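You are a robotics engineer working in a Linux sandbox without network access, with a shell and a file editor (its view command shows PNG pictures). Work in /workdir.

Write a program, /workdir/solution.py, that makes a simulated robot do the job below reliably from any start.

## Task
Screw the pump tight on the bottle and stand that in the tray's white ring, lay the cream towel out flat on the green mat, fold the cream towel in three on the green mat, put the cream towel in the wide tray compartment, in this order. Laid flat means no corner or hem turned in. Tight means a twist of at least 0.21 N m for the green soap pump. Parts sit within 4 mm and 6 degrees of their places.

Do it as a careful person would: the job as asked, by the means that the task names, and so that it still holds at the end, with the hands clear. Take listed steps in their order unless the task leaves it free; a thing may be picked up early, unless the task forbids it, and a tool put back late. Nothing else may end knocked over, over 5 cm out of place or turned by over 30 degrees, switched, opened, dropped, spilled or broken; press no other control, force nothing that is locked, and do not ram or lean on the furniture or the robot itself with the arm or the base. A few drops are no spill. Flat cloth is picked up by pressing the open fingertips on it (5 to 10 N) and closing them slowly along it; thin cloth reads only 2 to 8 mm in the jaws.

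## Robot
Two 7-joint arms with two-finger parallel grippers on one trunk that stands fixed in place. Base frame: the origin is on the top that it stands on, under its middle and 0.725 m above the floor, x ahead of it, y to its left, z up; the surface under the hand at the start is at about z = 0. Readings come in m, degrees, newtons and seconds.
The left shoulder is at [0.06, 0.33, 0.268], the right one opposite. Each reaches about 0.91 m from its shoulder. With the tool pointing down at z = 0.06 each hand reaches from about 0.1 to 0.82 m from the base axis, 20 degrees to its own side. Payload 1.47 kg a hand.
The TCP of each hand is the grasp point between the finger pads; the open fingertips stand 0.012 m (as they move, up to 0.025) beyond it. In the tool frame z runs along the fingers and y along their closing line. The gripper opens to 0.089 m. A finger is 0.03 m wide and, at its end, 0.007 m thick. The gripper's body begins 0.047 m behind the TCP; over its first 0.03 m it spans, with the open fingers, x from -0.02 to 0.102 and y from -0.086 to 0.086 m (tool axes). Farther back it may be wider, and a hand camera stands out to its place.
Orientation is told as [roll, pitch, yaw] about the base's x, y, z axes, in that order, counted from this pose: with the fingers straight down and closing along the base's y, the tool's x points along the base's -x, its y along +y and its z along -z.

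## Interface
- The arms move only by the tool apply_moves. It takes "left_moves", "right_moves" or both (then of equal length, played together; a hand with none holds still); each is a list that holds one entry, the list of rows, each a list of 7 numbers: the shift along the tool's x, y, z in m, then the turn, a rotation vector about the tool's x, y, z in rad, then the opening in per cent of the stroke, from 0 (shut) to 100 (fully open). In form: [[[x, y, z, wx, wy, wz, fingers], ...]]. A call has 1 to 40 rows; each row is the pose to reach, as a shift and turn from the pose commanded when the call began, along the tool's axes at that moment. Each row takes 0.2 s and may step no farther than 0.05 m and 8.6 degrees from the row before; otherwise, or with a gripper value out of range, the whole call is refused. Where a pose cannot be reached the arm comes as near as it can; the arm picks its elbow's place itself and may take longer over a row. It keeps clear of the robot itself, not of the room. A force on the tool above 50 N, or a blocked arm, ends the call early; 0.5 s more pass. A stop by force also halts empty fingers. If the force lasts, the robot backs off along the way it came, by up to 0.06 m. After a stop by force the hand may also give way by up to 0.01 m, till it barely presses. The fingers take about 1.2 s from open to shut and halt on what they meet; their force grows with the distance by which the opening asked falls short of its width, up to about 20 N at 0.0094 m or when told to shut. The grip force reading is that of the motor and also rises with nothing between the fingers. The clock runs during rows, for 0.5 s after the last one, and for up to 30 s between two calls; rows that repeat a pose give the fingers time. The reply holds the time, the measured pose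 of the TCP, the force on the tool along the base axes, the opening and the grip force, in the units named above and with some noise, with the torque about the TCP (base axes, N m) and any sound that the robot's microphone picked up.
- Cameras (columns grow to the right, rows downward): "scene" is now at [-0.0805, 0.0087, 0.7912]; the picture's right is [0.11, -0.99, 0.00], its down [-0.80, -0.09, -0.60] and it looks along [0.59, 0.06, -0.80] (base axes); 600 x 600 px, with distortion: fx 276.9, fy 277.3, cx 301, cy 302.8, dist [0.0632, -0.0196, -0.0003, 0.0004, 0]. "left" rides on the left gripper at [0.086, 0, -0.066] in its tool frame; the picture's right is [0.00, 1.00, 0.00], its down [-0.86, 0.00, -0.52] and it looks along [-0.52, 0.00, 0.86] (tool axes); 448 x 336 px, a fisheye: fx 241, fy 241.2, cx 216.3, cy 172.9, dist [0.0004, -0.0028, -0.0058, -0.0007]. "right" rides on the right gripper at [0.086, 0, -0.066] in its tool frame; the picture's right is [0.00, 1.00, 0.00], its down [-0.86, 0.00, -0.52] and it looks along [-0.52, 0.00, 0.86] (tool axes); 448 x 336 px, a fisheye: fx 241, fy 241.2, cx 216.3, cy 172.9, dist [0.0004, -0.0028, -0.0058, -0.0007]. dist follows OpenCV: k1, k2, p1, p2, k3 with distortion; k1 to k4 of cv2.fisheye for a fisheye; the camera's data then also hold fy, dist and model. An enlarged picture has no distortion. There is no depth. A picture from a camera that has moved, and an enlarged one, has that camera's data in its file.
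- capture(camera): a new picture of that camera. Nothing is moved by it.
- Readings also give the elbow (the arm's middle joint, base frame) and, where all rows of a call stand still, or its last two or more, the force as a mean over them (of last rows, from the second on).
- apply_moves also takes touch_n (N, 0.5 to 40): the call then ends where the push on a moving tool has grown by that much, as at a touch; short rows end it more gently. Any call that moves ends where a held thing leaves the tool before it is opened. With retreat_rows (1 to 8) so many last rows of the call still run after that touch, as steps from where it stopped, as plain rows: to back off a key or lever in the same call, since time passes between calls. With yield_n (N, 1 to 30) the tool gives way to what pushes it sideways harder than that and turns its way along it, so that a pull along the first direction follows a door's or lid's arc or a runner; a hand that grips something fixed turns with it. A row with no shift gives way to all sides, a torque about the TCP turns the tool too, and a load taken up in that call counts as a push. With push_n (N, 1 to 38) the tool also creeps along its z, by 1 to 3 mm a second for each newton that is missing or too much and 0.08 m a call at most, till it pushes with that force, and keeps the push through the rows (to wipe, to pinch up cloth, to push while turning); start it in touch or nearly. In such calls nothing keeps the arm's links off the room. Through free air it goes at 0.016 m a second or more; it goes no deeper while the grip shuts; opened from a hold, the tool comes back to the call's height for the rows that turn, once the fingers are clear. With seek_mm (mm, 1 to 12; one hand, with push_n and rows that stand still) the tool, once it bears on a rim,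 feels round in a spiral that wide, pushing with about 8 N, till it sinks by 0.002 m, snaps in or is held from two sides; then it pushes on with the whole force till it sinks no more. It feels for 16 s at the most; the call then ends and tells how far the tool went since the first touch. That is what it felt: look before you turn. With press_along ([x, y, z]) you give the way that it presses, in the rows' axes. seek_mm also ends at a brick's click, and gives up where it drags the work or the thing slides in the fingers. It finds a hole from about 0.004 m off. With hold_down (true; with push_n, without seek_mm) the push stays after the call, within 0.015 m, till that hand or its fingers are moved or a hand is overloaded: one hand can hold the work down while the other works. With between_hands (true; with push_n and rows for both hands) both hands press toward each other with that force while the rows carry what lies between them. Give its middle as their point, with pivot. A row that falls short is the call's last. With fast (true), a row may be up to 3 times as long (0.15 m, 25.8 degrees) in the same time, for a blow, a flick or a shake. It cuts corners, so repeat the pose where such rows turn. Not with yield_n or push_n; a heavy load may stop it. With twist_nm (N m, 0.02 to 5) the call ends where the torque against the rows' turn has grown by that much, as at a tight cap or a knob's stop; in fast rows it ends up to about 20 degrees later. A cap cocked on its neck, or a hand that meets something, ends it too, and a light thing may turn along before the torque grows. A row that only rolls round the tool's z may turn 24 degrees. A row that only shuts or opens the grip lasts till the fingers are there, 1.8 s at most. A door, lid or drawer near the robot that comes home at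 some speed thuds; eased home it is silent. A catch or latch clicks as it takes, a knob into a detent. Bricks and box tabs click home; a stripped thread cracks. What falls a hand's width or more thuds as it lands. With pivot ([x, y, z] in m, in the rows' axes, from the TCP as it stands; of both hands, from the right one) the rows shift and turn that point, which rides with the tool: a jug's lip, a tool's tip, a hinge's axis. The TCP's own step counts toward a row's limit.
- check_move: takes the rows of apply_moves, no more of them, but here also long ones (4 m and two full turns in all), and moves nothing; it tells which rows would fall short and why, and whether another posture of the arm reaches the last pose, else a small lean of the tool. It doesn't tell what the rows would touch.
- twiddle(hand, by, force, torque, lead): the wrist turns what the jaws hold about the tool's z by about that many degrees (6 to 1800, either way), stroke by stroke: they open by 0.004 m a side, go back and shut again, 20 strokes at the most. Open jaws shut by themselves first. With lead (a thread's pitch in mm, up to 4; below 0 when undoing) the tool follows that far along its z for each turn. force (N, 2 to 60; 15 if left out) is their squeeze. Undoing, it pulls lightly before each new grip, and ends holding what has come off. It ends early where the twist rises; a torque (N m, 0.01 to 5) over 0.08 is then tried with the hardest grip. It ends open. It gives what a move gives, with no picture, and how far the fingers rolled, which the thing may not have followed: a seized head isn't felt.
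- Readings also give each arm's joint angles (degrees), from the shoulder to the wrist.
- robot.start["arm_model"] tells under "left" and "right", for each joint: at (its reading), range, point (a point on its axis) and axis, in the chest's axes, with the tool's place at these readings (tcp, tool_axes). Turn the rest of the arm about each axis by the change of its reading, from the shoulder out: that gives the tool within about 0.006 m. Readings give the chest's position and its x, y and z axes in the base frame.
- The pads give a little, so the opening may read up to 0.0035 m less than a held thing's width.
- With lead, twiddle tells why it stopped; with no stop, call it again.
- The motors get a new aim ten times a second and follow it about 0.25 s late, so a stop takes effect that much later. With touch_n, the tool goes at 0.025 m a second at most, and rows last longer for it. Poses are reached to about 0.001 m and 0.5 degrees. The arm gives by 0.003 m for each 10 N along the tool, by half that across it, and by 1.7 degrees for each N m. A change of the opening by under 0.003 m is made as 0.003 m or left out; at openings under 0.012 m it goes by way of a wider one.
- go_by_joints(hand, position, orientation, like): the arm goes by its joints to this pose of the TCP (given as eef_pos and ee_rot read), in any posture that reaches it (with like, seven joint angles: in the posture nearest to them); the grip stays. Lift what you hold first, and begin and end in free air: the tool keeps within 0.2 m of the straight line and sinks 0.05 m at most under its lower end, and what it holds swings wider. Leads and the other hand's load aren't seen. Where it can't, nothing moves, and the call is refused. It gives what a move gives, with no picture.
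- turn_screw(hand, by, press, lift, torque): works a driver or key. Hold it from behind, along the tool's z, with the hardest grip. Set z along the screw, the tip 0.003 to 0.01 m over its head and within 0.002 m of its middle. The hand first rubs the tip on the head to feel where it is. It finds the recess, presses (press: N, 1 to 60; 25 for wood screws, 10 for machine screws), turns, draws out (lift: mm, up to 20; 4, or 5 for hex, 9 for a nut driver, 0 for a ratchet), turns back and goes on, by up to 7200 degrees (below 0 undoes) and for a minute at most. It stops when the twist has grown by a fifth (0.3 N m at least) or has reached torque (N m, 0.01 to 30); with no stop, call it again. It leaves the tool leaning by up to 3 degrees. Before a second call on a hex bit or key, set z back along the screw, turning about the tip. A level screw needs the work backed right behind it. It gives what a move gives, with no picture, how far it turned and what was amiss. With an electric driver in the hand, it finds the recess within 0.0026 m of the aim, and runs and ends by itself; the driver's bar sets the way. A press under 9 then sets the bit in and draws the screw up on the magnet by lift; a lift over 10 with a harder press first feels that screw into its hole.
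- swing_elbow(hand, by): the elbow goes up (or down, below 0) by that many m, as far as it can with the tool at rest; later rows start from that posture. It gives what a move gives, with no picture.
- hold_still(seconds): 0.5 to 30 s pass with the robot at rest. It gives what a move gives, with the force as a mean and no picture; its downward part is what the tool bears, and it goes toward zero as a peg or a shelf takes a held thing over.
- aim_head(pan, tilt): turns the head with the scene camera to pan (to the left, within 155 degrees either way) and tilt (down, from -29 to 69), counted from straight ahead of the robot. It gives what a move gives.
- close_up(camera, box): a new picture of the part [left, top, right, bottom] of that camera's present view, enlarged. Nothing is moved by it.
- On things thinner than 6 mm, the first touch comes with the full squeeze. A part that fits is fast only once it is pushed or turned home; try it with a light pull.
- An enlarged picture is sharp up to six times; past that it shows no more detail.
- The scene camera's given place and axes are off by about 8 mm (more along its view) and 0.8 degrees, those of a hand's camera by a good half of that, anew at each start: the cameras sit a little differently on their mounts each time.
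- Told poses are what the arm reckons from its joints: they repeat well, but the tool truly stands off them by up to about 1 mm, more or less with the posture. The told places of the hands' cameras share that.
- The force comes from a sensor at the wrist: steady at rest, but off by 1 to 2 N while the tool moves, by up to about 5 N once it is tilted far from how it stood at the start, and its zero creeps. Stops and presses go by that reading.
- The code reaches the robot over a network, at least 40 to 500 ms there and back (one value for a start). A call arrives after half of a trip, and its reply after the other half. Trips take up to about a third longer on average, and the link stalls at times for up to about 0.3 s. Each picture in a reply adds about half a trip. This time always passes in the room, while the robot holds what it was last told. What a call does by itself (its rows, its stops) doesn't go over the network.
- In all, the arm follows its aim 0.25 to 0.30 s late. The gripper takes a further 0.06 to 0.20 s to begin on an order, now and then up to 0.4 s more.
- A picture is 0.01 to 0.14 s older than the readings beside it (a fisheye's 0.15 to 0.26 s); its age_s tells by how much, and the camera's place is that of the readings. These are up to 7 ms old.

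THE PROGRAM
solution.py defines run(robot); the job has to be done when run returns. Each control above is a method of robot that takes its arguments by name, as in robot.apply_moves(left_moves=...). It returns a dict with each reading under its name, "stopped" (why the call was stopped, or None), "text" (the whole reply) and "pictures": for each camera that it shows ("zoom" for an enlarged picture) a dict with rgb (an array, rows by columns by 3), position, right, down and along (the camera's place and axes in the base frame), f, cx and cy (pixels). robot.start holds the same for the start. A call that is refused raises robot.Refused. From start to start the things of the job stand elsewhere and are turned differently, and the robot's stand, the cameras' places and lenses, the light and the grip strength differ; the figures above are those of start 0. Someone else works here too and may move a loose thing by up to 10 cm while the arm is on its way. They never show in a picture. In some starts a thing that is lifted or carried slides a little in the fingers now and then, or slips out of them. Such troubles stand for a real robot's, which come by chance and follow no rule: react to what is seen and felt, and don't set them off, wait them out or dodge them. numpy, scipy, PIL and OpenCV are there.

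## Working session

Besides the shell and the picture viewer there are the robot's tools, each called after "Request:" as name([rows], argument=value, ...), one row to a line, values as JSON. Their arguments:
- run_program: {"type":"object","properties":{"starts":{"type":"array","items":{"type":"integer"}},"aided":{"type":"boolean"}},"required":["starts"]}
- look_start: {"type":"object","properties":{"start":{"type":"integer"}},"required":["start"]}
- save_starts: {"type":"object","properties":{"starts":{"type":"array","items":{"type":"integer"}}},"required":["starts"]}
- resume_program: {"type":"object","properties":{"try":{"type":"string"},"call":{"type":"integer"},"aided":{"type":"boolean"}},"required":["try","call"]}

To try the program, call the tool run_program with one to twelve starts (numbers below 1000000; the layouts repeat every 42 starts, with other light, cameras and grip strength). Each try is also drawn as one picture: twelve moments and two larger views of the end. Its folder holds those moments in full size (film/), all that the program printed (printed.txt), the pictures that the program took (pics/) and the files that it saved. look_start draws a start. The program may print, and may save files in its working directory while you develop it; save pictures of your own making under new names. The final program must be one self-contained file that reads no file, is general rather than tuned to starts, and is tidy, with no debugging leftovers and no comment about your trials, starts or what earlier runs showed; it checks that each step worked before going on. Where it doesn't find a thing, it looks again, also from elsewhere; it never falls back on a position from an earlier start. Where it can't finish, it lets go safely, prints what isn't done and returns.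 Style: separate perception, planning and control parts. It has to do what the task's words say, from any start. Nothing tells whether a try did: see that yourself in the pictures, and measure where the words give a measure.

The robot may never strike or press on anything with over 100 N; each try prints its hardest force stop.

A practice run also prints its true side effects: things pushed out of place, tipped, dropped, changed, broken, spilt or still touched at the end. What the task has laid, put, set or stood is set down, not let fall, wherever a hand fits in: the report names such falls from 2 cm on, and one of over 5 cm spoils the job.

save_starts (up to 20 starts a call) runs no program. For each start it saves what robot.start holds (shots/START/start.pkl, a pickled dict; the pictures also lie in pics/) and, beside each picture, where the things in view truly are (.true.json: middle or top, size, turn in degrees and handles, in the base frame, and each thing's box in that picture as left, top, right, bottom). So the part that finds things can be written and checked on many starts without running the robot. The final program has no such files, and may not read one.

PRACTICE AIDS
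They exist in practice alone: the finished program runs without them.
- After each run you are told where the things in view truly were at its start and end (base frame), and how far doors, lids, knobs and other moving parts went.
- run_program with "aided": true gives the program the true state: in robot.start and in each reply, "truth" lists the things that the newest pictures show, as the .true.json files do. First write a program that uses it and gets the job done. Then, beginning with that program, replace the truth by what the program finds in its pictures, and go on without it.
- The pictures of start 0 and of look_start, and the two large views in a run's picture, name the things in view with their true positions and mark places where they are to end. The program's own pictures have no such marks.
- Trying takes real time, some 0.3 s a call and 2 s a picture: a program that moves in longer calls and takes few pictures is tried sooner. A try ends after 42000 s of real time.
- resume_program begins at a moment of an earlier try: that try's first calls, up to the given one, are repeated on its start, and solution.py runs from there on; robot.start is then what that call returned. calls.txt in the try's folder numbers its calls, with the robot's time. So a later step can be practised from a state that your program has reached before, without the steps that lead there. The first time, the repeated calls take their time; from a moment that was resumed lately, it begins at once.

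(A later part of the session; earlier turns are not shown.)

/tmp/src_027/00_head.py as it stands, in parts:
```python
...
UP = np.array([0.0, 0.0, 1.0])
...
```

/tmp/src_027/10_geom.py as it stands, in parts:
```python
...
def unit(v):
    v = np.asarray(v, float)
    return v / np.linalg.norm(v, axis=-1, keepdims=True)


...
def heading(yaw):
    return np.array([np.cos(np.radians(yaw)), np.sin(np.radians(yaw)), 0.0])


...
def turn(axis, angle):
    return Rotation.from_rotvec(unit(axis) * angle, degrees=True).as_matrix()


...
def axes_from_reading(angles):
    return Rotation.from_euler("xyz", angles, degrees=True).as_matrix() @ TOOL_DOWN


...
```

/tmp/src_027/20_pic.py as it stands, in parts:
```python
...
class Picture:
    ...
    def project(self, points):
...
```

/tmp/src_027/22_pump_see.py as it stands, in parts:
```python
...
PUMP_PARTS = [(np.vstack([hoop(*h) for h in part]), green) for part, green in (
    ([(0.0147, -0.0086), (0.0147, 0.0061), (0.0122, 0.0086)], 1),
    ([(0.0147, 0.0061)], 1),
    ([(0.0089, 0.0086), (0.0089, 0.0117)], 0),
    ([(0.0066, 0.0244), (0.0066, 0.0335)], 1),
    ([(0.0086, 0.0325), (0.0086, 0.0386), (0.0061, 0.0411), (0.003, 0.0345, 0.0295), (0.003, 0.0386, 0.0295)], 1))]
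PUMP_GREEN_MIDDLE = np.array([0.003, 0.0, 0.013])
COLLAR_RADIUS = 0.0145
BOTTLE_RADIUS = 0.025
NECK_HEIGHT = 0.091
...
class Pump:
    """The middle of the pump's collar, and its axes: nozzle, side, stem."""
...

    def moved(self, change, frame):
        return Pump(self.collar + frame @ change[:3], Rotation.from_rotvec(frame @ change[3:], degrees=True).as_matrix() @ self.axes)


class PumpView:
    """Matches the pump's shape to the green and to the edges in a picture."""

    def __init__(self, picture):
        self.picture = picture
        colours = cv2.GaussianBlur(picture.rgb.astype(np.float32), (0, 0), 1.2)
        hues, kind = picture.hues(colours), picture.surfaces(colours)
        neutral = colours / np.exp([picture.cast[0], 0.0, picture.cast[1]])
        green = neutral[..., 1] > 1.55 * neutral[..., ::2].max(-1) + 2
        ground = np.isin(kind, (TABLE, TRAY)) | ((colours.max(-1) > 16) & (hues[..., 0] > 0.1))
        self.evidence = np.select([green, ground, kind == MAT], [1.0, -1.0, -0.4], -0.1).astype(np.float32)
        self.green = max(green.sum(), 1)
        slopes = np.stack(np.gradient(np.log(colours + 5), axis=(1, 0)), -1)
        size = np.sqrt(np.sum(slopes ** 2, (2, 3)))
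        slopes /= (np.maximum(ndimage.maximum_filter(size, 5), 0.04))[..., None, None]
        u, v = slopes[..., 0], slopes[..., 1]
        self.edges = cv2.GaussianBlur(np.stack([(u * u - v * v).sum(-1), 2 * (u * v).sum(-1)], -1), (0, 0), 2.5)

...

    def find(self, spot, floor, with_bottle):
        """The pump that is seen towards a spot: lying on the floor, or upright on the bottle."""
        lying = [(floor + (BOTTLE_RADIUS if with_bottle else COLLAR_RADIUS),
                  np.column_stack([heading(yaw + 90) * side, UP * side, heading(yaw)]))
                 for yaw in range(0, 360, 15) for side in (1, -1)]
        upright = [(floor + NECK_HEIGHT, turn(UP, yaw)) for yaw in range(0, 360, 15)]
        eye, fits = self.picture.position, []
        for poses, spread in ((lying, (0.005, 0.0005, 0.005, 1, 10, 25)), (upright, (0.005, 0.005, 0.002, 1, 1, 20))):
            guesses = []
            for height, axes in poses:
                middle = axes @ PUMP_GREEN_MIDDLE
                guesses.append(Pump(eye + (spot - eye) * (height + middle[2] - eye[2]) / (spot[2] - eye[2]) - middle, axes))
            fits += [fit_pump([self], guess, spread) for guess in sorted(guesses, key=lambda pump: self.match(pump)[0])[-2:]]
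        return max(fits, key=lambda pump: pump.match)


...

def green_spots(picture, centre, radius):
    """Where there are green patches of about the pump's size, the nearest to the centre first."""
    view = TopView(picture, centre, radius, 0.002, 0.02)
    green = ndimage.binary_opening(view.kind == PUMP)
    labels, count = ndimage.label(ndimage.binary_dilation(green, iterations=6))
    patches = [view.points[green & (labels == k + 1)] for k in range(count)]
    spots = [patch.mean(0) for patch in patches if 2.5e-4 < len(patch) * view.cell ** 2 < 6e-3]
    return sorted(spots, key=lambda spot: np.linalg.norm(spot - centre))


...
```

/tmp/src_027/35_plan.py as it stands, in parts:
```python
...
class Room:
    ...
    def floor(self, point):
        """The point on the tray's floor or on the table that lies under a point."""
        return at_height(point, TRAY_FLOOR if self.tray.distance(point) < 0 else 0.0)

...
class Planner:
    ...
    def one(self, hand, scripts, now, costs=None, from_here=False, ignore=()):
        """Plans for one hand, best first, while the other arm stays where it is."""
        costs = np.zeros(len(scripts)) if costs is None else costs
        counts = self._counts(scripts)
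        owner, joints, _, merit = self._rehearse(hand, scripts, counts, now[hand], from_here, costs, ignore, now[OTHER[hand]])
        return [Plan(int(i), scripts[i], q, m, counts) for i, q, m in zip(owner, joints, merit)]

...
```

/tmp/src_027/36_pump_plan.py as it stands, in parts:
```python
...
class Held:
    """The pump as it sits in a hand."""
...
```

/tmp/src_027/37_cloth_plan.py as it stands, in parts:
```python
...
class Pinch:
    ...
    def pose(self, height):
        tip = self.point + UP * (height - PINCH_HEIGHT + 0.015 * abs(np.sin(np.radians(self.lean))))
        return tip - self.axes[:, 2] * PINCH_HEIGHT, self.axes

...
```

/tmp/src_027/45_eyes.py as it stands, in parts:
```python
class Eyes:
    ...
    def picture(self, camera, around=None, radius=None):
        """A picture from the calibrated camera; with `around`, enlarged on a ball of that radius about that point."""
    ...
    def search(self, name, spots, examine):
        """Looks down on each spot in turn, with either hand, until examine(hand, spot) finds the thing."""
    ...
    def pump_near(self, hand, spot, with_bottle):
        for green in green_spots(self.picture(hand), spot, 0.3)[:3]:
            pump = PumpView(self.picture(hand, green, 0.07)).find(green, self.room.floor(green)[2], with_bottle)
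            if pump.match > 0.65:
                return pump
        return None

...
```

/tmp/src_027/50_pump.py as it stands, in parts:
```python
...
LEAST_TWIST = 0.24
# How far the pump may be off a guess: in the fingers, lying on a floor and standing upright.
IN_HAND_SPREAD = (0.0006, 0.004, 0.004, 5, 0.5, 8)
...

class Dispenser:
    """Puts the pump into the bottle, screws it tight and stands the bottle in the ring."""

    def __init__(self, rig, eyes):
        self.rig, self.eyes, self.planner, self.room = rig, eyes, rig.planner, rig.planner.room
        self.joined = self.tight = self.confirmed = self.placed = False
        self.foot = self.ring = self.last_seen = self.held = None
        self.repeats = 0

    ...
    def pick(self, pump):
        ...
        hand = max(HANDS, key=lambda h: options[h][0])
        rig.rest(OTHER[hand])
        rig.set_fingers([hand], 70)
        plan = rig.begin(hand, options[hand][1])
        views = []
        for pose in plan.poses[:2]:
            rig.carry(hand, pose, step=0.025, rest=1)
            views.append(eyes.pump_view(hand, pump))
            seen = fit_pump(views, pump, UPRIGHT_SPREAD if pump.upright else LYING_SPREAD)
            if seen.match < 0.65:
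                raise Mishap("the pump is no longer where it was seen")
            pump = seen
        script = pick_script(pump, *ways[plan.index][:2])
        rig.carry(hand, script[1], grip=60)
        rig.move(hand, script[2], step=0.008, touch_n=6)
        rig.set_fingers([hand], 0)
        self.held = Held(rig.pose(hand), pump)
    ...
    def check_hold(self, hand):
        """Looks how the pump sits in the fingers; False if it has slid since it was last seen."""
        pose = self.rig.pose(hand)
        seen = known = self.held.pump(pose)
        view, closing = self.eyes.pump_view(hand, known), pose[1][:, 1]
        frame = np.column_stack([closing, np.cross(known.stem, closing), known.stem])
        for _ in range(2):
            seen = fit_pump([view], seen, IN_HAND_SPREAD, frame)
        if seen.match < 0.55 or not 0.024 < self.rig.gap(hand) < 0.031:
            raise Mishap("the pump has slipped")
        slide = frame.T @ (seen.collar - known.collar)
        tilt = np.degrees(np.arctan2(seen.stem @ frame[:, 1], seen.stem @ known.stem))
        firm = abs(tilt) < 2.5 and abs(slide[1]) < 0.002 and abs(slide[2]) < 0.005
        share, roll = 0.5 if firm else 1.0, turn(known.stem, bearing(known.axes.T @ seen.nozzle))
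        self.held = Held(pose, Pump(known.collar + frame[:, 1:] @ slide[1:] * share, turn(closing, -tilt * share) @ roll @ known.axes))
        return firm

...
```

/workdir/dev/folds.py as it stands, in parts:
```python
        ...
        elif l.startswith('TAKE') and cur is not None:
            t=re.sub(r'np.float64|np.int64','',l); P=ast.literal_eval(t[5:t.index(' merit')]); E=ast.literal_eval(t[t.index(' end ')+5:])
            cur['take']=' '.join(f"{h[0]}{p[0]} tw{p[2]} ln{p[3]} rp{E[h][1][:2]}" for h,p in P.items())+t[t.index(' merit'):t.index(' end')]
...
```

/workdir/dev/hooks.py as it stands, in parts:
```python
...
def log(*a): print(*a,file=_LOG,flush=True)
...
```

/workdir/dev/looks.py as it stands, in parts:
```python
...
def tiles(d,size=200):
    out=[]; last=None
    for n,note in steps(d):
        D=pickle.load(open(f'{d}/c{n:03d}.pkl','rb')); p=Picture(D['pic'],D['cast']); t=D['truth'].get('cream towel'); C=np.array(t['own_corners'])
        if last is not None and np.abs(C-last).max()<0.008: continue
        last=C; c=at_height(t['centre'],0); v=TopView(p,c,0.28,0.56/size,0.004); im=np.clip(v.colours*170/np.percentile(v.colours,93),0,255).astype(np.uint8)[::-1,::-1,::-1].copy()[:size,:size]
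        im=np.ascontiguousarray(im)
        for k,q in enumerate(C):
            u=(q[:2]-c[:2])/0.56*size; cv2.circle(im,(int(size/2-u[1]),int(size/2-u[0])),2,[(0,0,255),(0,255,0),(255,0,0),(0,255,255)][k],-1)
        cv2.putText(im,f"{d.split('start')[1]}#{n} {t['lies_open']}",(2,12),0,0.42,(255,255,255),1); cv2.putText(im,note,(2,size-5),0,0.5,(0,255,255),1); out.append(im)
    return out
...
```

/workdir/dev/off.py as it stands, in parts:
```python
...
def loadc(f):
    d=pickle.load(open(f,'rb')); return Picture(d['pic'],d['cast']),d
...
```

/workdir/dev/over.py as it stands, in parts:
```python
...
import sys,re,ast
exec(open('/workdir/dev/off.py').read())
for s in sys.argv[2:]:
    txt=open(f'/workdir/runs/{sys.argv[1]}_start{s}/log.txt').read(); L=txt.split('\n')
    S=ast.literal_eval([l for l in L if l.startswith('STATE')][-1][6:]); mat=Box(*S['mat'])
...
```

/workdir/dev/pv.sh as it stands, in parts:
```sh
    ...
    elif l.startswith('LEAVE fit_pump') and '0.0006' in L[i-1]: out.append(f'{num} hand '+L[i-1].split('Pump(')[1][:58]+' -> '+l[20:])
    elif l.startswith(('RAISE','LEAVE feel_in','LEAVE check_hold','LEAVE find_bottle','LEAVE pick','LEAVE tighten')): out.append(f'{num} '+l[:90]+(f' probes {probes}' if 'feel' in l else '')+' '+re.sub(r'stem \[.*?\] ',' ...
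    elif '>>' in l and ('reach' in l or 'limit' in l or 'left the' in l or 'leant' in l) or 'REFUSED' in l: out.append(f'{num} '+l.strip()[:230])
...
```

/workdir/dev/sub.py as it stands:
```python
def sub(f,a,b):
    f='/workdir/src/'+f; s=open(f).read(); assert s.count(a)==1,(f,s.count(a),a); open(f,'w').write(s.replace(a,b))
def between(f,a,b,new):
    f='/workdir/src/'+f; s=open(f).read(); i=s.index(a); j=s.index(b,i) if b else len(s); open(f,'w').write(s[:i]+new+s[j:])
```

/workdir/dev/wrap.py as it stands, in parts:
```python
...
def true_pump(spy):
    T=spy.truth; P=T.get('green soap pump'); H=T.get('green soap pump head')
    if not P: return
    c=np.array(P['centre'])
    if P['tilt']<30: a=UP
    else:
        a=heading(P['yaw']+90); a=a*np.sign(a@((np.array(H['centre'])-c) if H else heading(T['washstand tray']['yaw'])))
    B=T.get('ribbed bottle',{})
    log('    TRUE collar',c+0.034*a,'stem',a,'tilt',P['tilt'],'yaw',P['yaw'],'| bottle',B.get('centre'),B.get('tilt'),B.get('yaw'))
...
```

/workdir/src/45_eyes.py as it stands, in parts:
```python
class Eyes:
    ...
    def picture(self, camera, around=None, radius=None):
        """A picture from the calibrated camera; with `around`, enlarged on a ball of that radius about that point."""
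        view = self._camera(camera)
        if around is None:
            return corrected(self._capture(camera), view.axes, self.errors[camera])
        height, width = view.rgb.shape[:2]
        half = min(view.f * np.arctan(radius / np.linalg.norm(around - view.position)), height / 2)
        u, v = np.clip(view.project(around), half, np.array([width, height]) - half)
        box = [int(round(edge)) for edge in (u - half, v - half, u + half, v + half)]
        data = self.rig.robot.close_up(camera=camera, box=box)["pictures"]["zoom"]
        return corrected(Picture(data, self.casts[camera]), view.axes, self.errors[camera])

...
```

View /tmp/v.png

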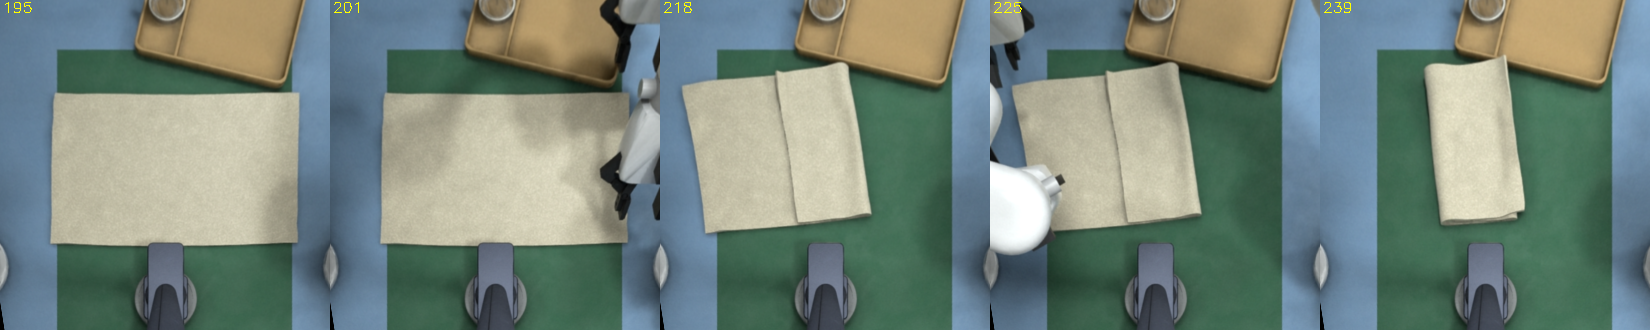

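```bash
cd /workdir; cat dev/sub.py; python3 - <<'E'
exec(open('/workdir/dev/sub.py').read())
f='22_pump_see.py'
between(f,'    def moved(self, change, frame):','class PumpView:','''    def rolled(self, angle):
        return Pump(self.collar, self.axes @ turn(UP, angle))

    def moved(self, change, frame):
        """Shifted along a frame's axes, tilted about the first two of them and rolled about the stem."""
        tilt = Rotation.from_rotvec(frame[:, :2] @ change[3:5], degrees=True).as_matrix()
        return Pump(self.collar + frame @ change[:3], tilt @ self.rolled(change[5]).axes)

    def frame(self, across=None):
        """Axes that end with the stem and begin with a direction across it, by default a level one."""
        if across is None:
            across = self.nozzle if self.upright else unit(np.cross(UP, self.stem))
        return np.column_stack([across, np.cross(self.stem, across), self.stem])


''')
sub(f,'''        self.green = max(green.sum(), 1)
''','''        self.green = max(green.sum(), 1)
        self.sight = picture.axes @ np.r_[(np.argwhere(green).sum(0)[::-1] / self.green - picture.middle) / picture.focal, 1.0]
''')
between(f,'    def find(self, spot, floor, with_bottle):','def green_spots(','''    def find(self, floor, with_bottle):
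        """The pump that the green belongs to: lying on the floor, or upright on the bottle."""
        lying = [(floor + (BOTTLE_RADIUS if with_bottle else COLLAR_RADIUS),
                  np.column_stack([heading(yaw + 90), UP, heading(yaw)]) @ turn(UP, roll))
                 for yaw in range(0, 360, 15) for roll in range(0, 360, 45 if with_bottle else 180)]
        upright = [(floor + NECK_HEIGHT, turn(UP, yaw)) for yaw in range(0, 360, 15)]
        eye, fits = self.picture.position, []
        for poses, spread in ((lying, LYING_SPREAD), (upright, STANDING_SPREAD)):
            guesses = []
            for height, axes in poses:
                middle = axes @ PUMP_GREEN_MIDDLE
                guesses.append(Pump(eye + self.sight * (height + middle[2] - eye[2]) / self.sight[2] - middle, axes))
            fits += [fit_about([self], guess, spread) for guess in sorted(guesses, key=lambda pump: self.match(pump)[0])[-2:]]
        return max(fits, key=lambda pump: pump.match)


def fit_about(views, guess, spread, across=None):
    """The best match near a guess; `spread` tells how far off that may be, along and about the axes of its frame."""
    frame = guess.frame(across)

    def match(x):
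        pump = guess.moved(x * spread, frame)
        return np.mean([view.match(pump) for view in views], axis=0)

    def improve(x, size, weights):
        options = {"initial_simplex": x + size * np.eye(7, 6), "xatol": 0.015, "fatol": 3e-4, "maxfev": 350}
        found = optimize.minimize(lambda x: 0.004 * x @ x - match(x) @ weights, x, method="Nelder-Mead", options=options)
        return found.fun, found.x
    starts = [np.zeros(6), improve(np.zeros(6), 0.8, (1.0, 0.3))[1]]
    best = min((improve(improve(x, 0.5, (0.5, 2.0))[1], -0.2, (0.3, 2.0)) for x in starts), key=lambda found: found[0])[1]
    pump = guess.moved(best * spread, frame)
    return Pump(pump.collar, pump.axes, match(best)[0])


def fit_pump(views, guess, spread, across=None):
    """The best match near a guess; where that is a poor one, also with the nozzle turned elsewhere."""
    def fill(pump):
        return np.mean([view.match(pump)[0] for view in views])
    pump = fit_about(views, guess, spread, across)
    if pump.match > 0.8:
        return pump
    angle = max(range(30, 345, 15), key=lambda angle: max(fill(pump.rolled(angle)), fill(guess.rolled(angle))))
    other = fit_about(views, guess.rolled(angle), spread, across)
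    return other if other.match > pump.match + 0.03 else pump


''')
sub(f,'''COLLAR_RADIUS = 0.0145
''','''# How far the pump may be off a guess: in the fingers, lying on a floor, standing on one, upright in the air, and lying askew.
IN_HAND_SPREAD = (0.0006, 0.004, 0.004, 5, 0.5, 8)
LYING_SPREAD = (0.005, 0.0005, 0.005, 1, 8, 12)
STANDING_SPREAD = (0.005, 0.005, 0.002, 1, 1, 20)
UPRIGHT_SPREAD = (0.005, 0.005, 0.005, 1, 1, 20)
ASKEW_SPREAD = (0.005, 0.004, 0.005, 6, 8, 15)
COLLAR_RADIUS = 0.0145
''')
sub('45_eyes.py','.find(green, self.room.floor(green)[2], with_bottle)','.find(self.room.floor(green)[2], with_bottle)')
f='50_pump.py'
between(f,'# How far the pump may be off a guess','class Dispenser:','\n\n')
sub(f,'''        frame = np.column_stack([closing, np.cross(known.stem, closing), known.stem])
        for _ in range(2):
            seen = fit_pump([view], seen, IN_HAND_SPREAD, frame)
''','''        frame = known.frame(closing)
        for _ in range(2):
            seen = fit_pump([view], seen, IN_HAND_SPREAD, closing)
''')
sub(f,'UPRIGHT_SPREAD if pump.upright else LYING_SPREAD)','UPRIGHT_SPREAD if pump.upright else ASKEW_SPREAD if self.joined else LYING_SPREAD)')
E
sed -n 1,14p src/50_pump.py; grep -n "fit_pump\|\.find(" src/*.py dev/pmock.py dev/tmock.py dev/wrap.py | cut -c1-170
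```

```text
def sub(f,a,b):
    f='/workdir/src/'+f; s=open(f).read(); assert s.count(a)==1,(f,s.count(a),a); open(f,'w').write(s.replace(a,b))
def between(f,a,b,new):
    f='/workdir/src/'+f; s=open(f).read(); i=s.index(a); j=s.index(b,i) if b else len(s); open(f,'w').write(s[:i]+new+s[j:])
# ---------------------------------------------------------------- the job: the pump and the bottle

SEATED_TWIST = 0.19
TIGHT_TWIST = 0.30
LEAST_TWIST = 0.24


class Dispenser:
    """Puts the pump into the bottle, screws it tight and stands the bottle in the ring."""

    def __init__(self, rig, eyes):
        self.rig, self.eyes, self.planner, self.room = rig, eyes, rig.planner, rig.planner.room
        self.joined = self.tight = self.confirmed = self.placed = False
        self.foot = self.ring = self.last_seen = self.held = None
src/22_pump_see.py:126:def fit_pump(views, guess, spread, across=None):
src/45_eyes.py:122:            pump = PumpView(self.picture(hand, green, 0.07)).find(self.room.floor(green)[2], with_bottle)
src/50_pump.py:132:            seen = fit_pump(views, pump, UPRIGHT_SPREAD if pump.upright else ASKEW_SPREAD if self.joined else LYING_SPREAD)
src/50_pump.py:158:            seen = fit_pump([view], seen, IN_HAND_SPREAD, closing)
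src/50_pump.py:269:        return fit_pump(views, max(guesses, key=lambda pump: sum(view.match(pump)[0] for view in views)), UPRIGHT_SPREAD)
dev/pmock.py:38:    globals()['fit_pump']=lambda *a,**k:pump()
```

```bash
cd /workdir; cat > dev/pfit.py <<'E'
# pfit.py dirs... : replays the pump fits (find, pick, first hold check), also from wrongly rolled guesses
import sys,re,time
exec(open('/workdir/dev/off.py').read())
ang=lambda a,b:np.degrees(np.arccos(np.clip(a@b,-1,1)))
for d in sys.argv[1:]:
    L=open(d+'/log.txt').read().split('\n'); num=lambda l:int(l.split()[0][1:])
    try:
        i=[k for k,l in enumerate(L) if l.startswith('ENTER find_bottle')][0]; n=num([l for l in L[:i] if 'close_up' in l][-1])
        j=[k for k,l in enumerate(L) if l.startswith('ENTER pick')][0]; e=[k for k,l in enumerate(L) if l.startswith(('LEAVE pick','RAISE pick'))][0]
        pv=[num(l) for l in L[j:e] if 'close_up' in l]; shut=[l for l in L[j:e] if ' apply' in l][-2]
        h=[k for k,l in enumerate(L) if l.startswith('ENTER check_hold')][0]; hv=num(L[h+1])
        p,D=loadc(f'{d}/c{n:03d}.pkl')
    except Exception as x: print(d,'skip',repr(x)); continue
    t0=time.time(); pump=PumpView(p).find(0.005,False); out=f'{d[-12:]} find m{pump.match:.2f} z{pump.stem[2]:.2f} nz{pump.nozzle[2]:.2f} {time.time()-t0:.1f}s'
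    V=[PumpView(loadc(f'{d}/c{k:03d}.pkl')[0]) for k in pv]
    def pick(pump):
        for k in (1,2): pump=fit_pump(V[:k],pump,LYING_SPREAD)
        return pump
    best=pick(pump); out+=f' | pick m{best.match:.2f} moved {np.linalg.norm(best.collar-pump.collar)*1000:.1f} {ang(best.stem,pump.stem):.0f} {ang(best.nozzle,pump.nozzle):.0f}'
    T=D['truth'].get('green soap pump')
    if T:
        a=heading(T['yaw']+90); a=a*np.sign(a@best.stem); out+=f" true {((best.collar-T['centre']-0.034*a)*1000).round(1)} {ang(a,best.stem):.1f}"
    r=[pick(pump.rolled(a)) for a in (90,180)]; out+=' rolled '+' '.join(f'{ang(x.nozzle,best.nozzle):.0f}/{np.linalg.norm(x.collar-best.collar)*1000:.1f}' for x in r)
    m=re.search(r' ([lr]) p=(\[[^]]*\]) r=(\[[^]]*\])',shut); hand={'l':'left','r':'right'}[m[1]]
    held=Held((np.array(eval(m[2])),axes_from_reading(eval(m[3]))),best); held.collar[1]=0
    p,D=loadc(f'{d}/c{hv:03d}.pkl'); v=PumpView(p); pose=D['pose'][hand]; known=held.pump(pose)
    def hold(s):
        for _ in range(2): s=fit_pump([v],s,IN_HAND_SPREAD,pose[1][:,1])
        return s
    b=hold(known); r=[hold(known.rolled(a)) for a in (90,-90)]
    out+=f' | hold m{b.match:.2f} {np.linalg.norm(b.collar-known.collar)*1000:.1f} {ang(b.stem,known.stem):.1f} {ang(b.nozzle,known.nozzle):.0f} rolled '+' '.join(f'{ang(x.nozzle,b.nozzle):.0f}/{ang(x.stem,b.stem):.1f}' for x in r)
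    print(out,flush=True)
E
export OMP_NUM_THREADS=1 OPENBLAS_NUM_THREADS=1; time (python3 dev/pfit.py runs/027_* > /tmp/pa.txt 2>&1 & python3 dev/pfit.py runs/026_* > /tmp/pb.txt 2>&1; wait); cat /tmp/pa.txt /tmp/pb.txt
```

```text
027_start252 find m0.83 z0.01 nz-0.57 1.4s | pick m0.94 moved 1.9 1 25 rolled 0/0.3 0/0.1 | hold m0.89 2.1 8.5 2 rolled 0/0.0 0/0.0
027_start253 find m0.85 z-0.00 nz-0.52 1.4s | pick m0.95 moved 3.8 1 19 rolled 0/0.0 0/0.0 | hold m0.92 3.0 0.6 3 rolled 0/0.0 0/0.0
027_start257 find m0.86 z-0.00 nz-0.52 1.7s | pick m0.96 moved 3.4 1 20 rolled 0/0.0 0/0.1 | hold m0.92 4.0 1.6 5 rolled 0/0.2 0/0.1
027_start258 find m0.85 z0.00 nz-0.57 1.7s | pick m0.95 moved 4.4 2 25 rolled 0/0.1 0/0.1 | hold m0.82 3.7 3.5 7 rolled 0/0.1 0/0.0
027_start263 find m0.80 z0.01 nz-0.50 1.4s | pick m0.94 moved 5.8 1 20 rolled 0/0.2 0/0.2 | hold m0.89 2.9 5.6 2 rolled 1/0.2 0/0.1
027_start269 find m0.87 z-0.01 nz-0.49 1.5s | pick m0.96 moved 5.0 2 16 rolled 0/0.0 0/0.1 | hold m0.91 4.1 0.9 1 rolled 0/0.0 0/0.1
027_start271 find m0.75 z0.01 nz-0.27 1.6s | pick m0.96 moved 4.7 1 12 rolled 0/0.0 0/0.1 | hold m0.94 4.6 7.0 5 rolled 0/0.0 0/0.0
027_start277 find m0.84 z0.01 nz-0.55 1.4s | pick m0.94 moved 4.6 1 30 rolled 1/1.1 0/1.1 | hold m0.79 3.4 1.5 12 rolled 0/0.1 0/0.1
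027_start279 find m0.75 z0.01 nz-0.36 1.5s | pick m0.95 moved 2.8 1 12 rolled 0/0.1 0/0.0 | hold m0.91 3.1 1.1 6 rolled 0/0.0 0/0.0
027_start284 find m0.83 z-0.00 nz-0.56 1.6s | pick m0.93 moved 2.1 1 21 rolled 0/0.1 0/0.2 | hold m0.88 2.8 1.1 2 rolled 0/0.0 0/0.0
027_start288 find m0.82 z0.01 nz-0.54 1.4s | pick m0.95 moved 1.7 1 21 rolled 0/0.0 0/0.1 | hold m0.91 2.9 8.5 3 rolled 0/0.0 0/0.2
027_start293 find m0.80 z0.01 nz-0.55 1.9s | pick m0.93 moved 1.9 1 24 rolled 0/0.1 0/0.1 | hold m0.93 3.3 0.8 6 rolled 0/0.2 0/0.2
026_start215 find m0.85 z-0.00 nz-0.54 1.4s | pick m0.95 moved 4.5 1 21 true [-0.9  1.6 -0.8] 1.5 rolled 0/0.1 0/0.0 | hold m0.92 2.9 6.7 3 rolled 0/0.1 0/0.1
026_start220 find m0.83 z0.00 nz-0.52 1.4s | pick m0.94 moved 3.6 2 21 true [-0.3  2.6 -0.3] 1.5 rolled 0/0.1 0/0.3 | hold m0.91 1.9 0.8 4 rolled 0/0.1 0/0.0
026_start221 find m0.79 z0.02 nz-0.44 1.4s | pick m0.94 moved 3.7 1 16 true [ 1.3  1.5 -0.2] 1.6 rolled 0/0.0 0/0.2 | hold m0.89 1.9 8.2 4 rolled 0/0.0 0/0.1
026_start222 find m0.82 z0.01 nz-0.55 1.8s | pick m0.87 moved 3.2 1 66 true [ 2.2  2.2 -1.4] 0.4 rolled 8/0.3 3/0.4 | hold m0.71 3.9 31.7 42 rolled 1/0.6 0/0.0
026_start225 find m0.84 z-0.00 nz-0.55 1.5s | pick m0.93 moved 2.9 1 21 true [ 2.3 -1.2 -0.4] 1.1 rolled 0/0.1 0/0.3 | hold m0.91 3.1 1.7 3 rolled 0/0.0 0/0.0
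026_start227 find m0.85 z-0.00 nz-0.53 1.5s | pick m0.95 moved 4.3 1 18 true [-0.5  2.3 -1.1] 1.3 rolled 0/0.0 1/0.4 | hold m0.87 3.2 6.5 4 rolled 0/0.0 0/0.0
026_start229 find m0.83 z0.00 nz-0.57 1.4s | pick m0.96 moved 3.1 1 24 true [-3.3  1.3 -0.7] 1.1 rolled 0/0.1 0/0.1 | hold m0.93 4.1 5.3 2 rolled 0/0.0 0/0.0
026_start234 find m0.79 z0.01 nz-0.52 1.3s | pick m0.94 moved 2.1 1 21 true [-2.9 -2.4 -0.8] 1.4 rolled 0/0.1 0/0.1 | hold m0.92 1.9 1.1 5 rolled 0/0.0 0/0.0
026_start237 find m0.82 z0.00 nz-0.56 1.7s | pick m0.95 moved 3.6 1 23 true [-2.8 -1.1 -0.3] 0.6 rolled 0/0.0 0/0.1 | hold m0.91 2.8 0.4 4 rolled 0/0.2 0/0.2
026_start240 find m0.83 z0.00 nz-0.53 1.4s | pick m0.87 moved 3.9 1 68 true [ 3.2  2.7 -1.2] 0.7 rolled 0/0.1 2/0.1 | hold m0.85 2.3 33.0 41 rolled 7/3.7 3/4.7
026_start246 find m0.82 z0.01 nz-0.54 1.4s | pick m0.94 moved 2.2 1 22 true [-1.2 -2.9 -1.1] 1.2 rolled 0/0.0 0/0.1 | hold m0.90 3.6 4.7 2 rolled 0/0.0 0/0.0
026_start251 find m0.79 z0.01 nz-0.51 1.3s | pick m0.92 moved 3.1 2 21 true [-2.7 -2.3 -0.5] 0.7 rolled 0/0.2 0/0.1 | hold m0.93 4.3 1.3 2 rolled 0/0.0 0/0.0
real	1m44.720s
user	3m12.620s
sys	0m1.896s
```

```bash
cd /workdir; for s in 222 240; do grep -E "ENTER pick|RAISE" runs/026_start$s/log.txt | head -3| cut -c1-150; awk '/^ENTER pick/{f=1} f{print} /^LEAVE check_hold/{if(f) exit}' runs/026_start$s/log.txt | grep -E "close_up|apply" | sed -E 's/ T=.*//' | cut -c1-150; done; cat > /tmp/f2.py <<'E'
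exec(open('/workdir/dev/off.py').read())
def draw(p,pump,col,im):
    for part,g in PUMP_PARTS:
        h=cv2.convexHull(p.project(pump.collar+part@pump.axes.T).astype(np.int32)); cv2.polylines(im,[h],True,col,2)
R=[]
for s in (222,240):
    d=f'/workdir/runs/026_start{s}'; L=open(d+'/log.txt').read().split('\n'); num=lambda l:int(l.split()[0][1:])
    i=[k for k,l in enumerate(L) if l.startswith('ENTER find_bottle')][0]; n=num([l for l in L[:i] if 'close_up' in l][-1])
    j=[k for k,l in enumerate(L) if l.startswith('ENTER pick')][0]; e=[k for k,l in enumerate(L) if l.startswith(('LEAVE pick','RAISE pick'))][0]
    pv=[num(l) for l in L[j:e] if 'close_up' in l]; h=[k for k,l in enumerate(L) if l.startswith('ENTER check_hold')][0]; hv=num(L[h+1])
    P=[loadc(f'{d}/c{k:03d}.pkl')[0] for k in [n]+pv+[hv]]; V=[PumpView(p) for p in P]
    F=[V[0].find(0.005,False)]
    for k in (1,2): F.append(fit_pump(V[1:k+1],F[-1],LYING_SPREAD))
    T=[]
    for p,f,v in zip(P,F+[None],V):
        im=p.rgb[:,:,::-1].copy()
        if f: draw(p,f,(0,0,255),im); print(s,f.nozzle,f.match,v.match(f),[np.round(v.match(f.rolled(a))[0],2) for a in range(0,360,30)])
        T.append(cv2.resize(im,(360,360)))
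    R.append(np.hstack(T))
cv2.imwrite('/tmp/v.png',np.vstack(R))
E
python3 /tmp/f2.py | sed 's/np.float64//g'
```

```text
ENTER pick (Pump(c=[ 0.2275 -0.2967  0.0194],stem=[-0.9587 -0.2841  0.0112],noz=107,m=0.81))
RAISE insert Mishap('the right arm finds no way')
ENTER pick (Pump(c=[ 0.2232 -0.0708  0.0143],stem=[-0.7022  0.712  -0.0036],noz=44,m=0.86))
#44 apply  t=73.9/306 r p=[0.2822,-0.4762,0.2279] r=[0.0,17.0,-89.9] F=[0.0,0.1,0.5]
#47 apply  t=77.5/321 r p=[0.2306,-0.2958,0.1432] r=[0.1,20.7,16.1] F=[-0.1,-0.4,0.6]
#48 close_up {'camera': 'right', 'box': [170, 125, 261, 216]}
#49 apply  t=80.0/331 r p=[0.2304,-0.2969,0.0831] r=[-0.2,20.4,16.4] F=[-0.3,0.0,0.5]
#50 close_up {'camera': 'right', 'box': [156, 130, 278, 252]}
#51 apply  t=82.6/341 r p=[0.2336,-0.2949,0.0824] r=[0.3,15.6,14.4] F=[-0.1,-0.1,0.3]
#52 apply {'touch_n': 6} t=85.3/352 r p=[0.2331,-0.2971,0.0324] r=[0.0,15.4,13.8] F=[-0.2,-0.1,0.9]
#53 apply  t=86.9/360 r p=[0.2334,-0.2966,0.0342] r=[-0.1,15.4,13.8] F=[-0.9,0.2,5.4]
#54 apply  t=89.2/373 r p=[0.2333,-0.2962,0.199] r=[-0.3,15.7,14.1] F=[-0.1,0.1,0.2]
#55 apply  t=92.1/388 l p=[0.4963,0.3299,0.7401] r=[-0.2,72.0,179.9] F=[-0.6,-0.8,-0.4]
#59 apply  t=97.3/417 r p=[0.2264,-0.0755,0.0492] r=[0.1,19.9,-45.0] F=[-0.1,-0.1,0.6]
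#60 apply {'touch_n': 2.5} t=99.8/430 r p=[0.2258,-0.0757,0.0289] r=[0.0,19.9,-45.5] F=[-0.1,-1.0,1.8]
#61 apply  t=102.0/439 r p=[0.2258,-0.0756,0.0288] r=[0.0,20.0,-45.5] F=[-0.1,-0.2,0.5]
#62 apply  t=104.2/447 r p=[0.2399,-0.0897,0.2202] r=[0.1,19.9,-45.5] F=[-0.3,0.1,0.7]
#64 apply  t=108.5/462 r p=[0.3264,-0.3923,0.2717] r=[0.0,17.2,-60.1] F=[0.1,-0.1,0.5]
#65 close_up {'camera': 'right', 'box': [92, 0, 339, 247]}
#67 apply  t=113.3/480 r p=[0.2809,-0.1068,0.2715] r=[0.1,16.9,-30.2] F=[0.0,-0.1,0.9]
#69 close_up {'camera': 'right', 'box': [173, 51, 271, 149]}
#71 apply  t=119.9/506 r p=[0.3279,-0.394,0.2714] r=[0.0,16.9,-59.9] F=[0.3,0.1,0.5]
#72 close_up {'camera': 'right', 'box': [97, 0, 334, 237]}
#74 apply  t=122.8/519 r p=[0.3152,-0.4705,0.2275] r=[0.0,16.9,-59.9] F=[-0.1,-0.2,0.5]
#75 close_up {'camera': 'right', 'box': [172, 71, 259, 158]}
#77 apply  t=130.3/546 r p=[0.2833,-0.3522,0.2278] r=[0.1,17.0,90.4] F=[0.5,-0.6,0.1]
#78 close_up {'camera': 'right', 'box': [172, 71, 258, 158]}
#79 apply  t=132.5/555 r p=[0.2832,-0.3522,0.2276] r=[0.1,17.0,90.1] F=[0.1,-0.6,-0.1]
#82 apply  t=138.1/575 r p=[0.2182,-0.066,0.1379] r=[-0.2,-19.9,-45.6] F=[0.0,-0.1,-0.1]
#83 close_up {'camera': 'right', 'box': [161, 36, 271, 145]}
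#84 apply  t=140.6/585 r p=[0.2188,-0.0653,0.078] r=[0.1,-20.3,-45.8] F=[0.2,-0.4,-0.2]
#85 close_up {'camera': 'right', 'box': [139, 74, 285, 220]}
#86 apply  t=143.2/595 r p=[0.2184,-0.0673,0.0775] r=[0.2,-18.7,-43.8] F=[0.4,0.0,-0.3]
#87 apply {'touch_n': 6} t=146.0/604 r p=[0.2187,-0.0666,0.0278] r=[0.0,-18.5,-43.4] F=[0.5,0.4,-0.2]
#88 apply  t=147.6/611 r p=[0.2184,-0.066,0.0287] r=[0.1,-18.1,-43.4] F=[0.9,0.9,2.0]
#89 apply  t=149.9/622 r p=[0.2183,-0.0664,0.1998] r=[-0.2,-18.7,-44.1] F=[0.5,-0.4,-0.5]
#92 apply  t=155.5/649 r p=[0.2868,-0.4336,0.2123] r=[1.2,70.5,-73.9] F=[0.0,-0.3,0.4]
#93 close_up {'camera': 'right', 'box': [125, 138, 305, 318]}
ENTER pick (Pump(c=[ 0.2872 -0.3102  0.0195],stem=[-0.8658 -0.5003  0.0072],noz=120,m=0.83))
RAISE insert Mishap('the right arm finds no way')
ENTER pick (Pump(c=[ 0.3154 -0.0592  0.0144],stem=[ 0.9998  0.0144 -0.0135],noz=-90,m=0.84))
#44 apply  t=69.9/298 r p=[0.3361,-0.4652,0.2275] r=[-0.2,17.0,-120.0] F=[0.1,-0.1,-0.3]
#47 apply  t=76.4/323 r p=[0.2901,-0.3081,0.1431] r=[-0.1,20.3,29.8] F=[0.2,0.3,0.1]
#48 close_up {'camera': 'right', 'box': [171, 124, 262, 215]}
#49 apply  t=78.5/332 r p=[0.2891,-0.3083,0.0828] r=[0.3,20.6,29.9] F=[0.3,0.1,0.1]
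#50 close_up {'camera': 'right', 'box': [153, 131, 276, 253]}
#51 apply  t=80.8/342 r p=[0.2938,-0.309,0.0832] r=[-0.2,18.5,27.1] F=[0.1,0.2,0.1]
#52 apply {'touch_n': 6} t=83.5/352 r p=[0.2933,-0.3094,0.0331] r=[0.3,19.0,27.2] F=[0.4,0.0,0.3]
#53 apply  t=85.4/361 r p=[0.2948,-0.3092,0.0345] r=[-0.1,18.8,27.5] F=[0.5,-1.9,4.9]
#54 apply  t=87.5/373 r p=[0.2928,-0.3087,0.1985] r=[0.1,18.9,27.1] F=[0.6,0.2,-0.1]
#55 apply  t=90.3/387 l p=[0.4959,0.33,0.7405] r=[-0.4,71.9,179.6] F=[-0.6,-2.6,-0.4]
#59 apply  t=95.6/417 r p=[0.3053,-0.0569,0.0495] r=[0.1,20.3,-179.7] F=[-1.1,0.2,-0.2]
#60 apply {'touch_n': 2.5} t=98.0/430 r p=[0.3056,-0.0571,0.0293] r=[0.2,20.3,-179.7] F=[-1.0,0.0,0.3]
#61 apply  t=100.0/438 r p=[0.3055,-0.057,0.0292] r=[0.2,20.3,-179.7] F=[-0.9,0.4,-0.2]
#62 apply  t=102.1/446 r p=[0.2848,-0.0567,0.2208] r=[0.1,20.3,-179.7] F=[-0.6,0.3,0.1]
#64 apply  t=105.0/457 r p=[0.3611,-0.2709,0.2721] r=[0.2,16.7,90.1] F=[-0.4,0.9,0.0]
#65 close_up {'camera': 'right', 'box': [92, 0, 339, 247]}
#67 apply  t=109.2/473 r p=[0.25,-0.025,0.2714] r=[0.2,17.0,149.9] F=[-0.8,0.5,0.0]
#69 close_up {'camera': 'right', 'box': [162, 49, 260, 147]}
#72 apply  t=116.5/502 l p=[0.2734,-0.0022,0.2717] r=[0.2,17.0,120.1] F=[0.5,-0.3,0.5]
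#74 close_up {'camera': 'left', 'box': [155, 54, 253, 151]}
#77 apply  t=122.8/528 r p=[0.3909,-0.4165,0.272] r=[0.2,17.2,120.2] F=[-0.7,0.6,0.2]
#82 apply  t=131.0/558 l p=[0.3491,-0.344,0.2367] r=[-0.1,-28.1,-60.2] F=[0.8,-0.5,0.6]
#87 apply  t=140.1/590 r p=[0.3331,-0.2514,0.2718] r=[0.1,17.1,-59.9] F=[0.9,-0.4,-0.2]
#89 close_up {'camera': 'right', 'box': [232, 2, 323, 93]}
#91 apply  t=144.3/608 r p=[0.3616,-0.3971,0.2719] r=[0.0,17.1,-89.9] F=[0.3,-0.4,-0.4]
#92 close_up {'camera': 'right', 'box': [97, 0, 334, 237]}
#94 apply  t=146.8/618 r p=[0.3694,-0.4769,0.2281] r=[-0.1,17.1,-89.9] F=[0.3,-0.4,-0.2]
#95 close_up {'camera': 'right', 'box': [172, 71, 259, 157]}
#97 apply  t=152.8/639 r p=[0.3696,-0.3509,0.2278] r=[0.0,16.9,90.4] F=[-0.4,0.5,0.2]
#98 close_up {'camera': 'right', 'box': [172, 70, 259, 156]}
#99 apply  t=155.0/647 r p=[0.3695,-0.3509,0.2277] r=[0.0,16.9,90.2] F=[-0.5,0.5,0.4]
#102 apply  t=158.3/658 r p=[0.3237,-0.0591,0.1379] r=[0.1,-20.7,-179.3] F=[0.6,0.0,0.1]
#103 close_up {'camera': 'right', 'box': [160, 34, 269, 143]}
#104 apply  t=160.5/666 r p=[0.3219,-0.0593,0.0776] r=[-0.1,-21.0,-179.2] F=[0.7,-0.1,0.2]
#105 close_up {'camera': 'right', 'box': [143, 76, 287, 221]}
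#106 apply  t=162.8/675 r p=[0.3175,-0.06,0.078] r=[0.0,-18.5,-177.4] F=[0.6,-0.3,0.2]
#107 apply {'touch_n': 6} t=165.5/684 r p=[0.3179,-0.0587,0.0278] r=[0.0,-18.6,-177.4] F=[0.9,-0.1,0.2]
#108 apply  t=166.9/689 r p=[0.318,-0.0589,0.0287] r=[0.0,-18.5,-177.3] F=[0.1,-0.4,3.4]
#109 apply  t=169.0/699 r p=[0.3168,-0.0603,0.1993] r=[-0.1,-18.3,-177.4] F=[0.6,0.2,0.0]
#112 apply  t=174.1/721 r p=[0.3641,-0.3947,0.2121] r=[-0.3,69.9,104.7] F=[-2.5,1.8,1.6]
#113 close_up {'camera': 'right', 'box': [123, 134, 306, 317]}
222 [-0.2394  0.8023 -0.5468] 0.8155887228088546 ((0.8155887228088546), np.float32(0.103362896)) [(0.82), (0.73), (0.71), (0.59), (0.5), (0.47), (0.51), (0.62), (0.64), (0.59), (0.59), (0.67)]
222 [-0.2042  0.7102  0.6738] 0.8673649390832572 ((0.8673649390832572), np.float32(0.21669625)) [(0.87), (0.83), (0.79), (0.77), (0.75), (0.74), (0.64), (0.57), (0.55), (0.6), (0.74), (0.79)]
222 [-0.2486  0.8065  0.5364] 0.8730716176982578 ((0.9029535147033864), np.float32(0.22870989)) [(0.9), (0.83), (0.79), (0.77), (0.77), (0.73), (0.64), (0.57), (0.56), (0.63), (0.77), (0.83)]
240 [-0.4243  0.7348 -0.5291] 0.832253484547746 ((0.832253484547746), np.float32(0.102614634)) [(0.83), (0.74), (0.73), (0.61), (0.52), (0.49), (0.53), (0.63), (0.66), (0.61), (0.61), (0.69)]
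240 [-0.3765  0.6625  0.6475] 0.8509326045011796 ((0.8509326045011796), np.float32(0.25830245)) [(0.85), (0.8), (0.77), (0.75), (0.73), (0.72), (0.62), (0.55), (0.54), (0.6), (0.74), (0.78)]
240 [-0.4074  0.6973  0.5897] 0.8712552884745932 ((0.8940279276326438), np.float32(0.2519573)) [(0.89), (0.82), (0.78), (0.77), (0.77), (0.74), (0.65), (0.58), (0.56), (0.63), (0.77), (0.82)]
```

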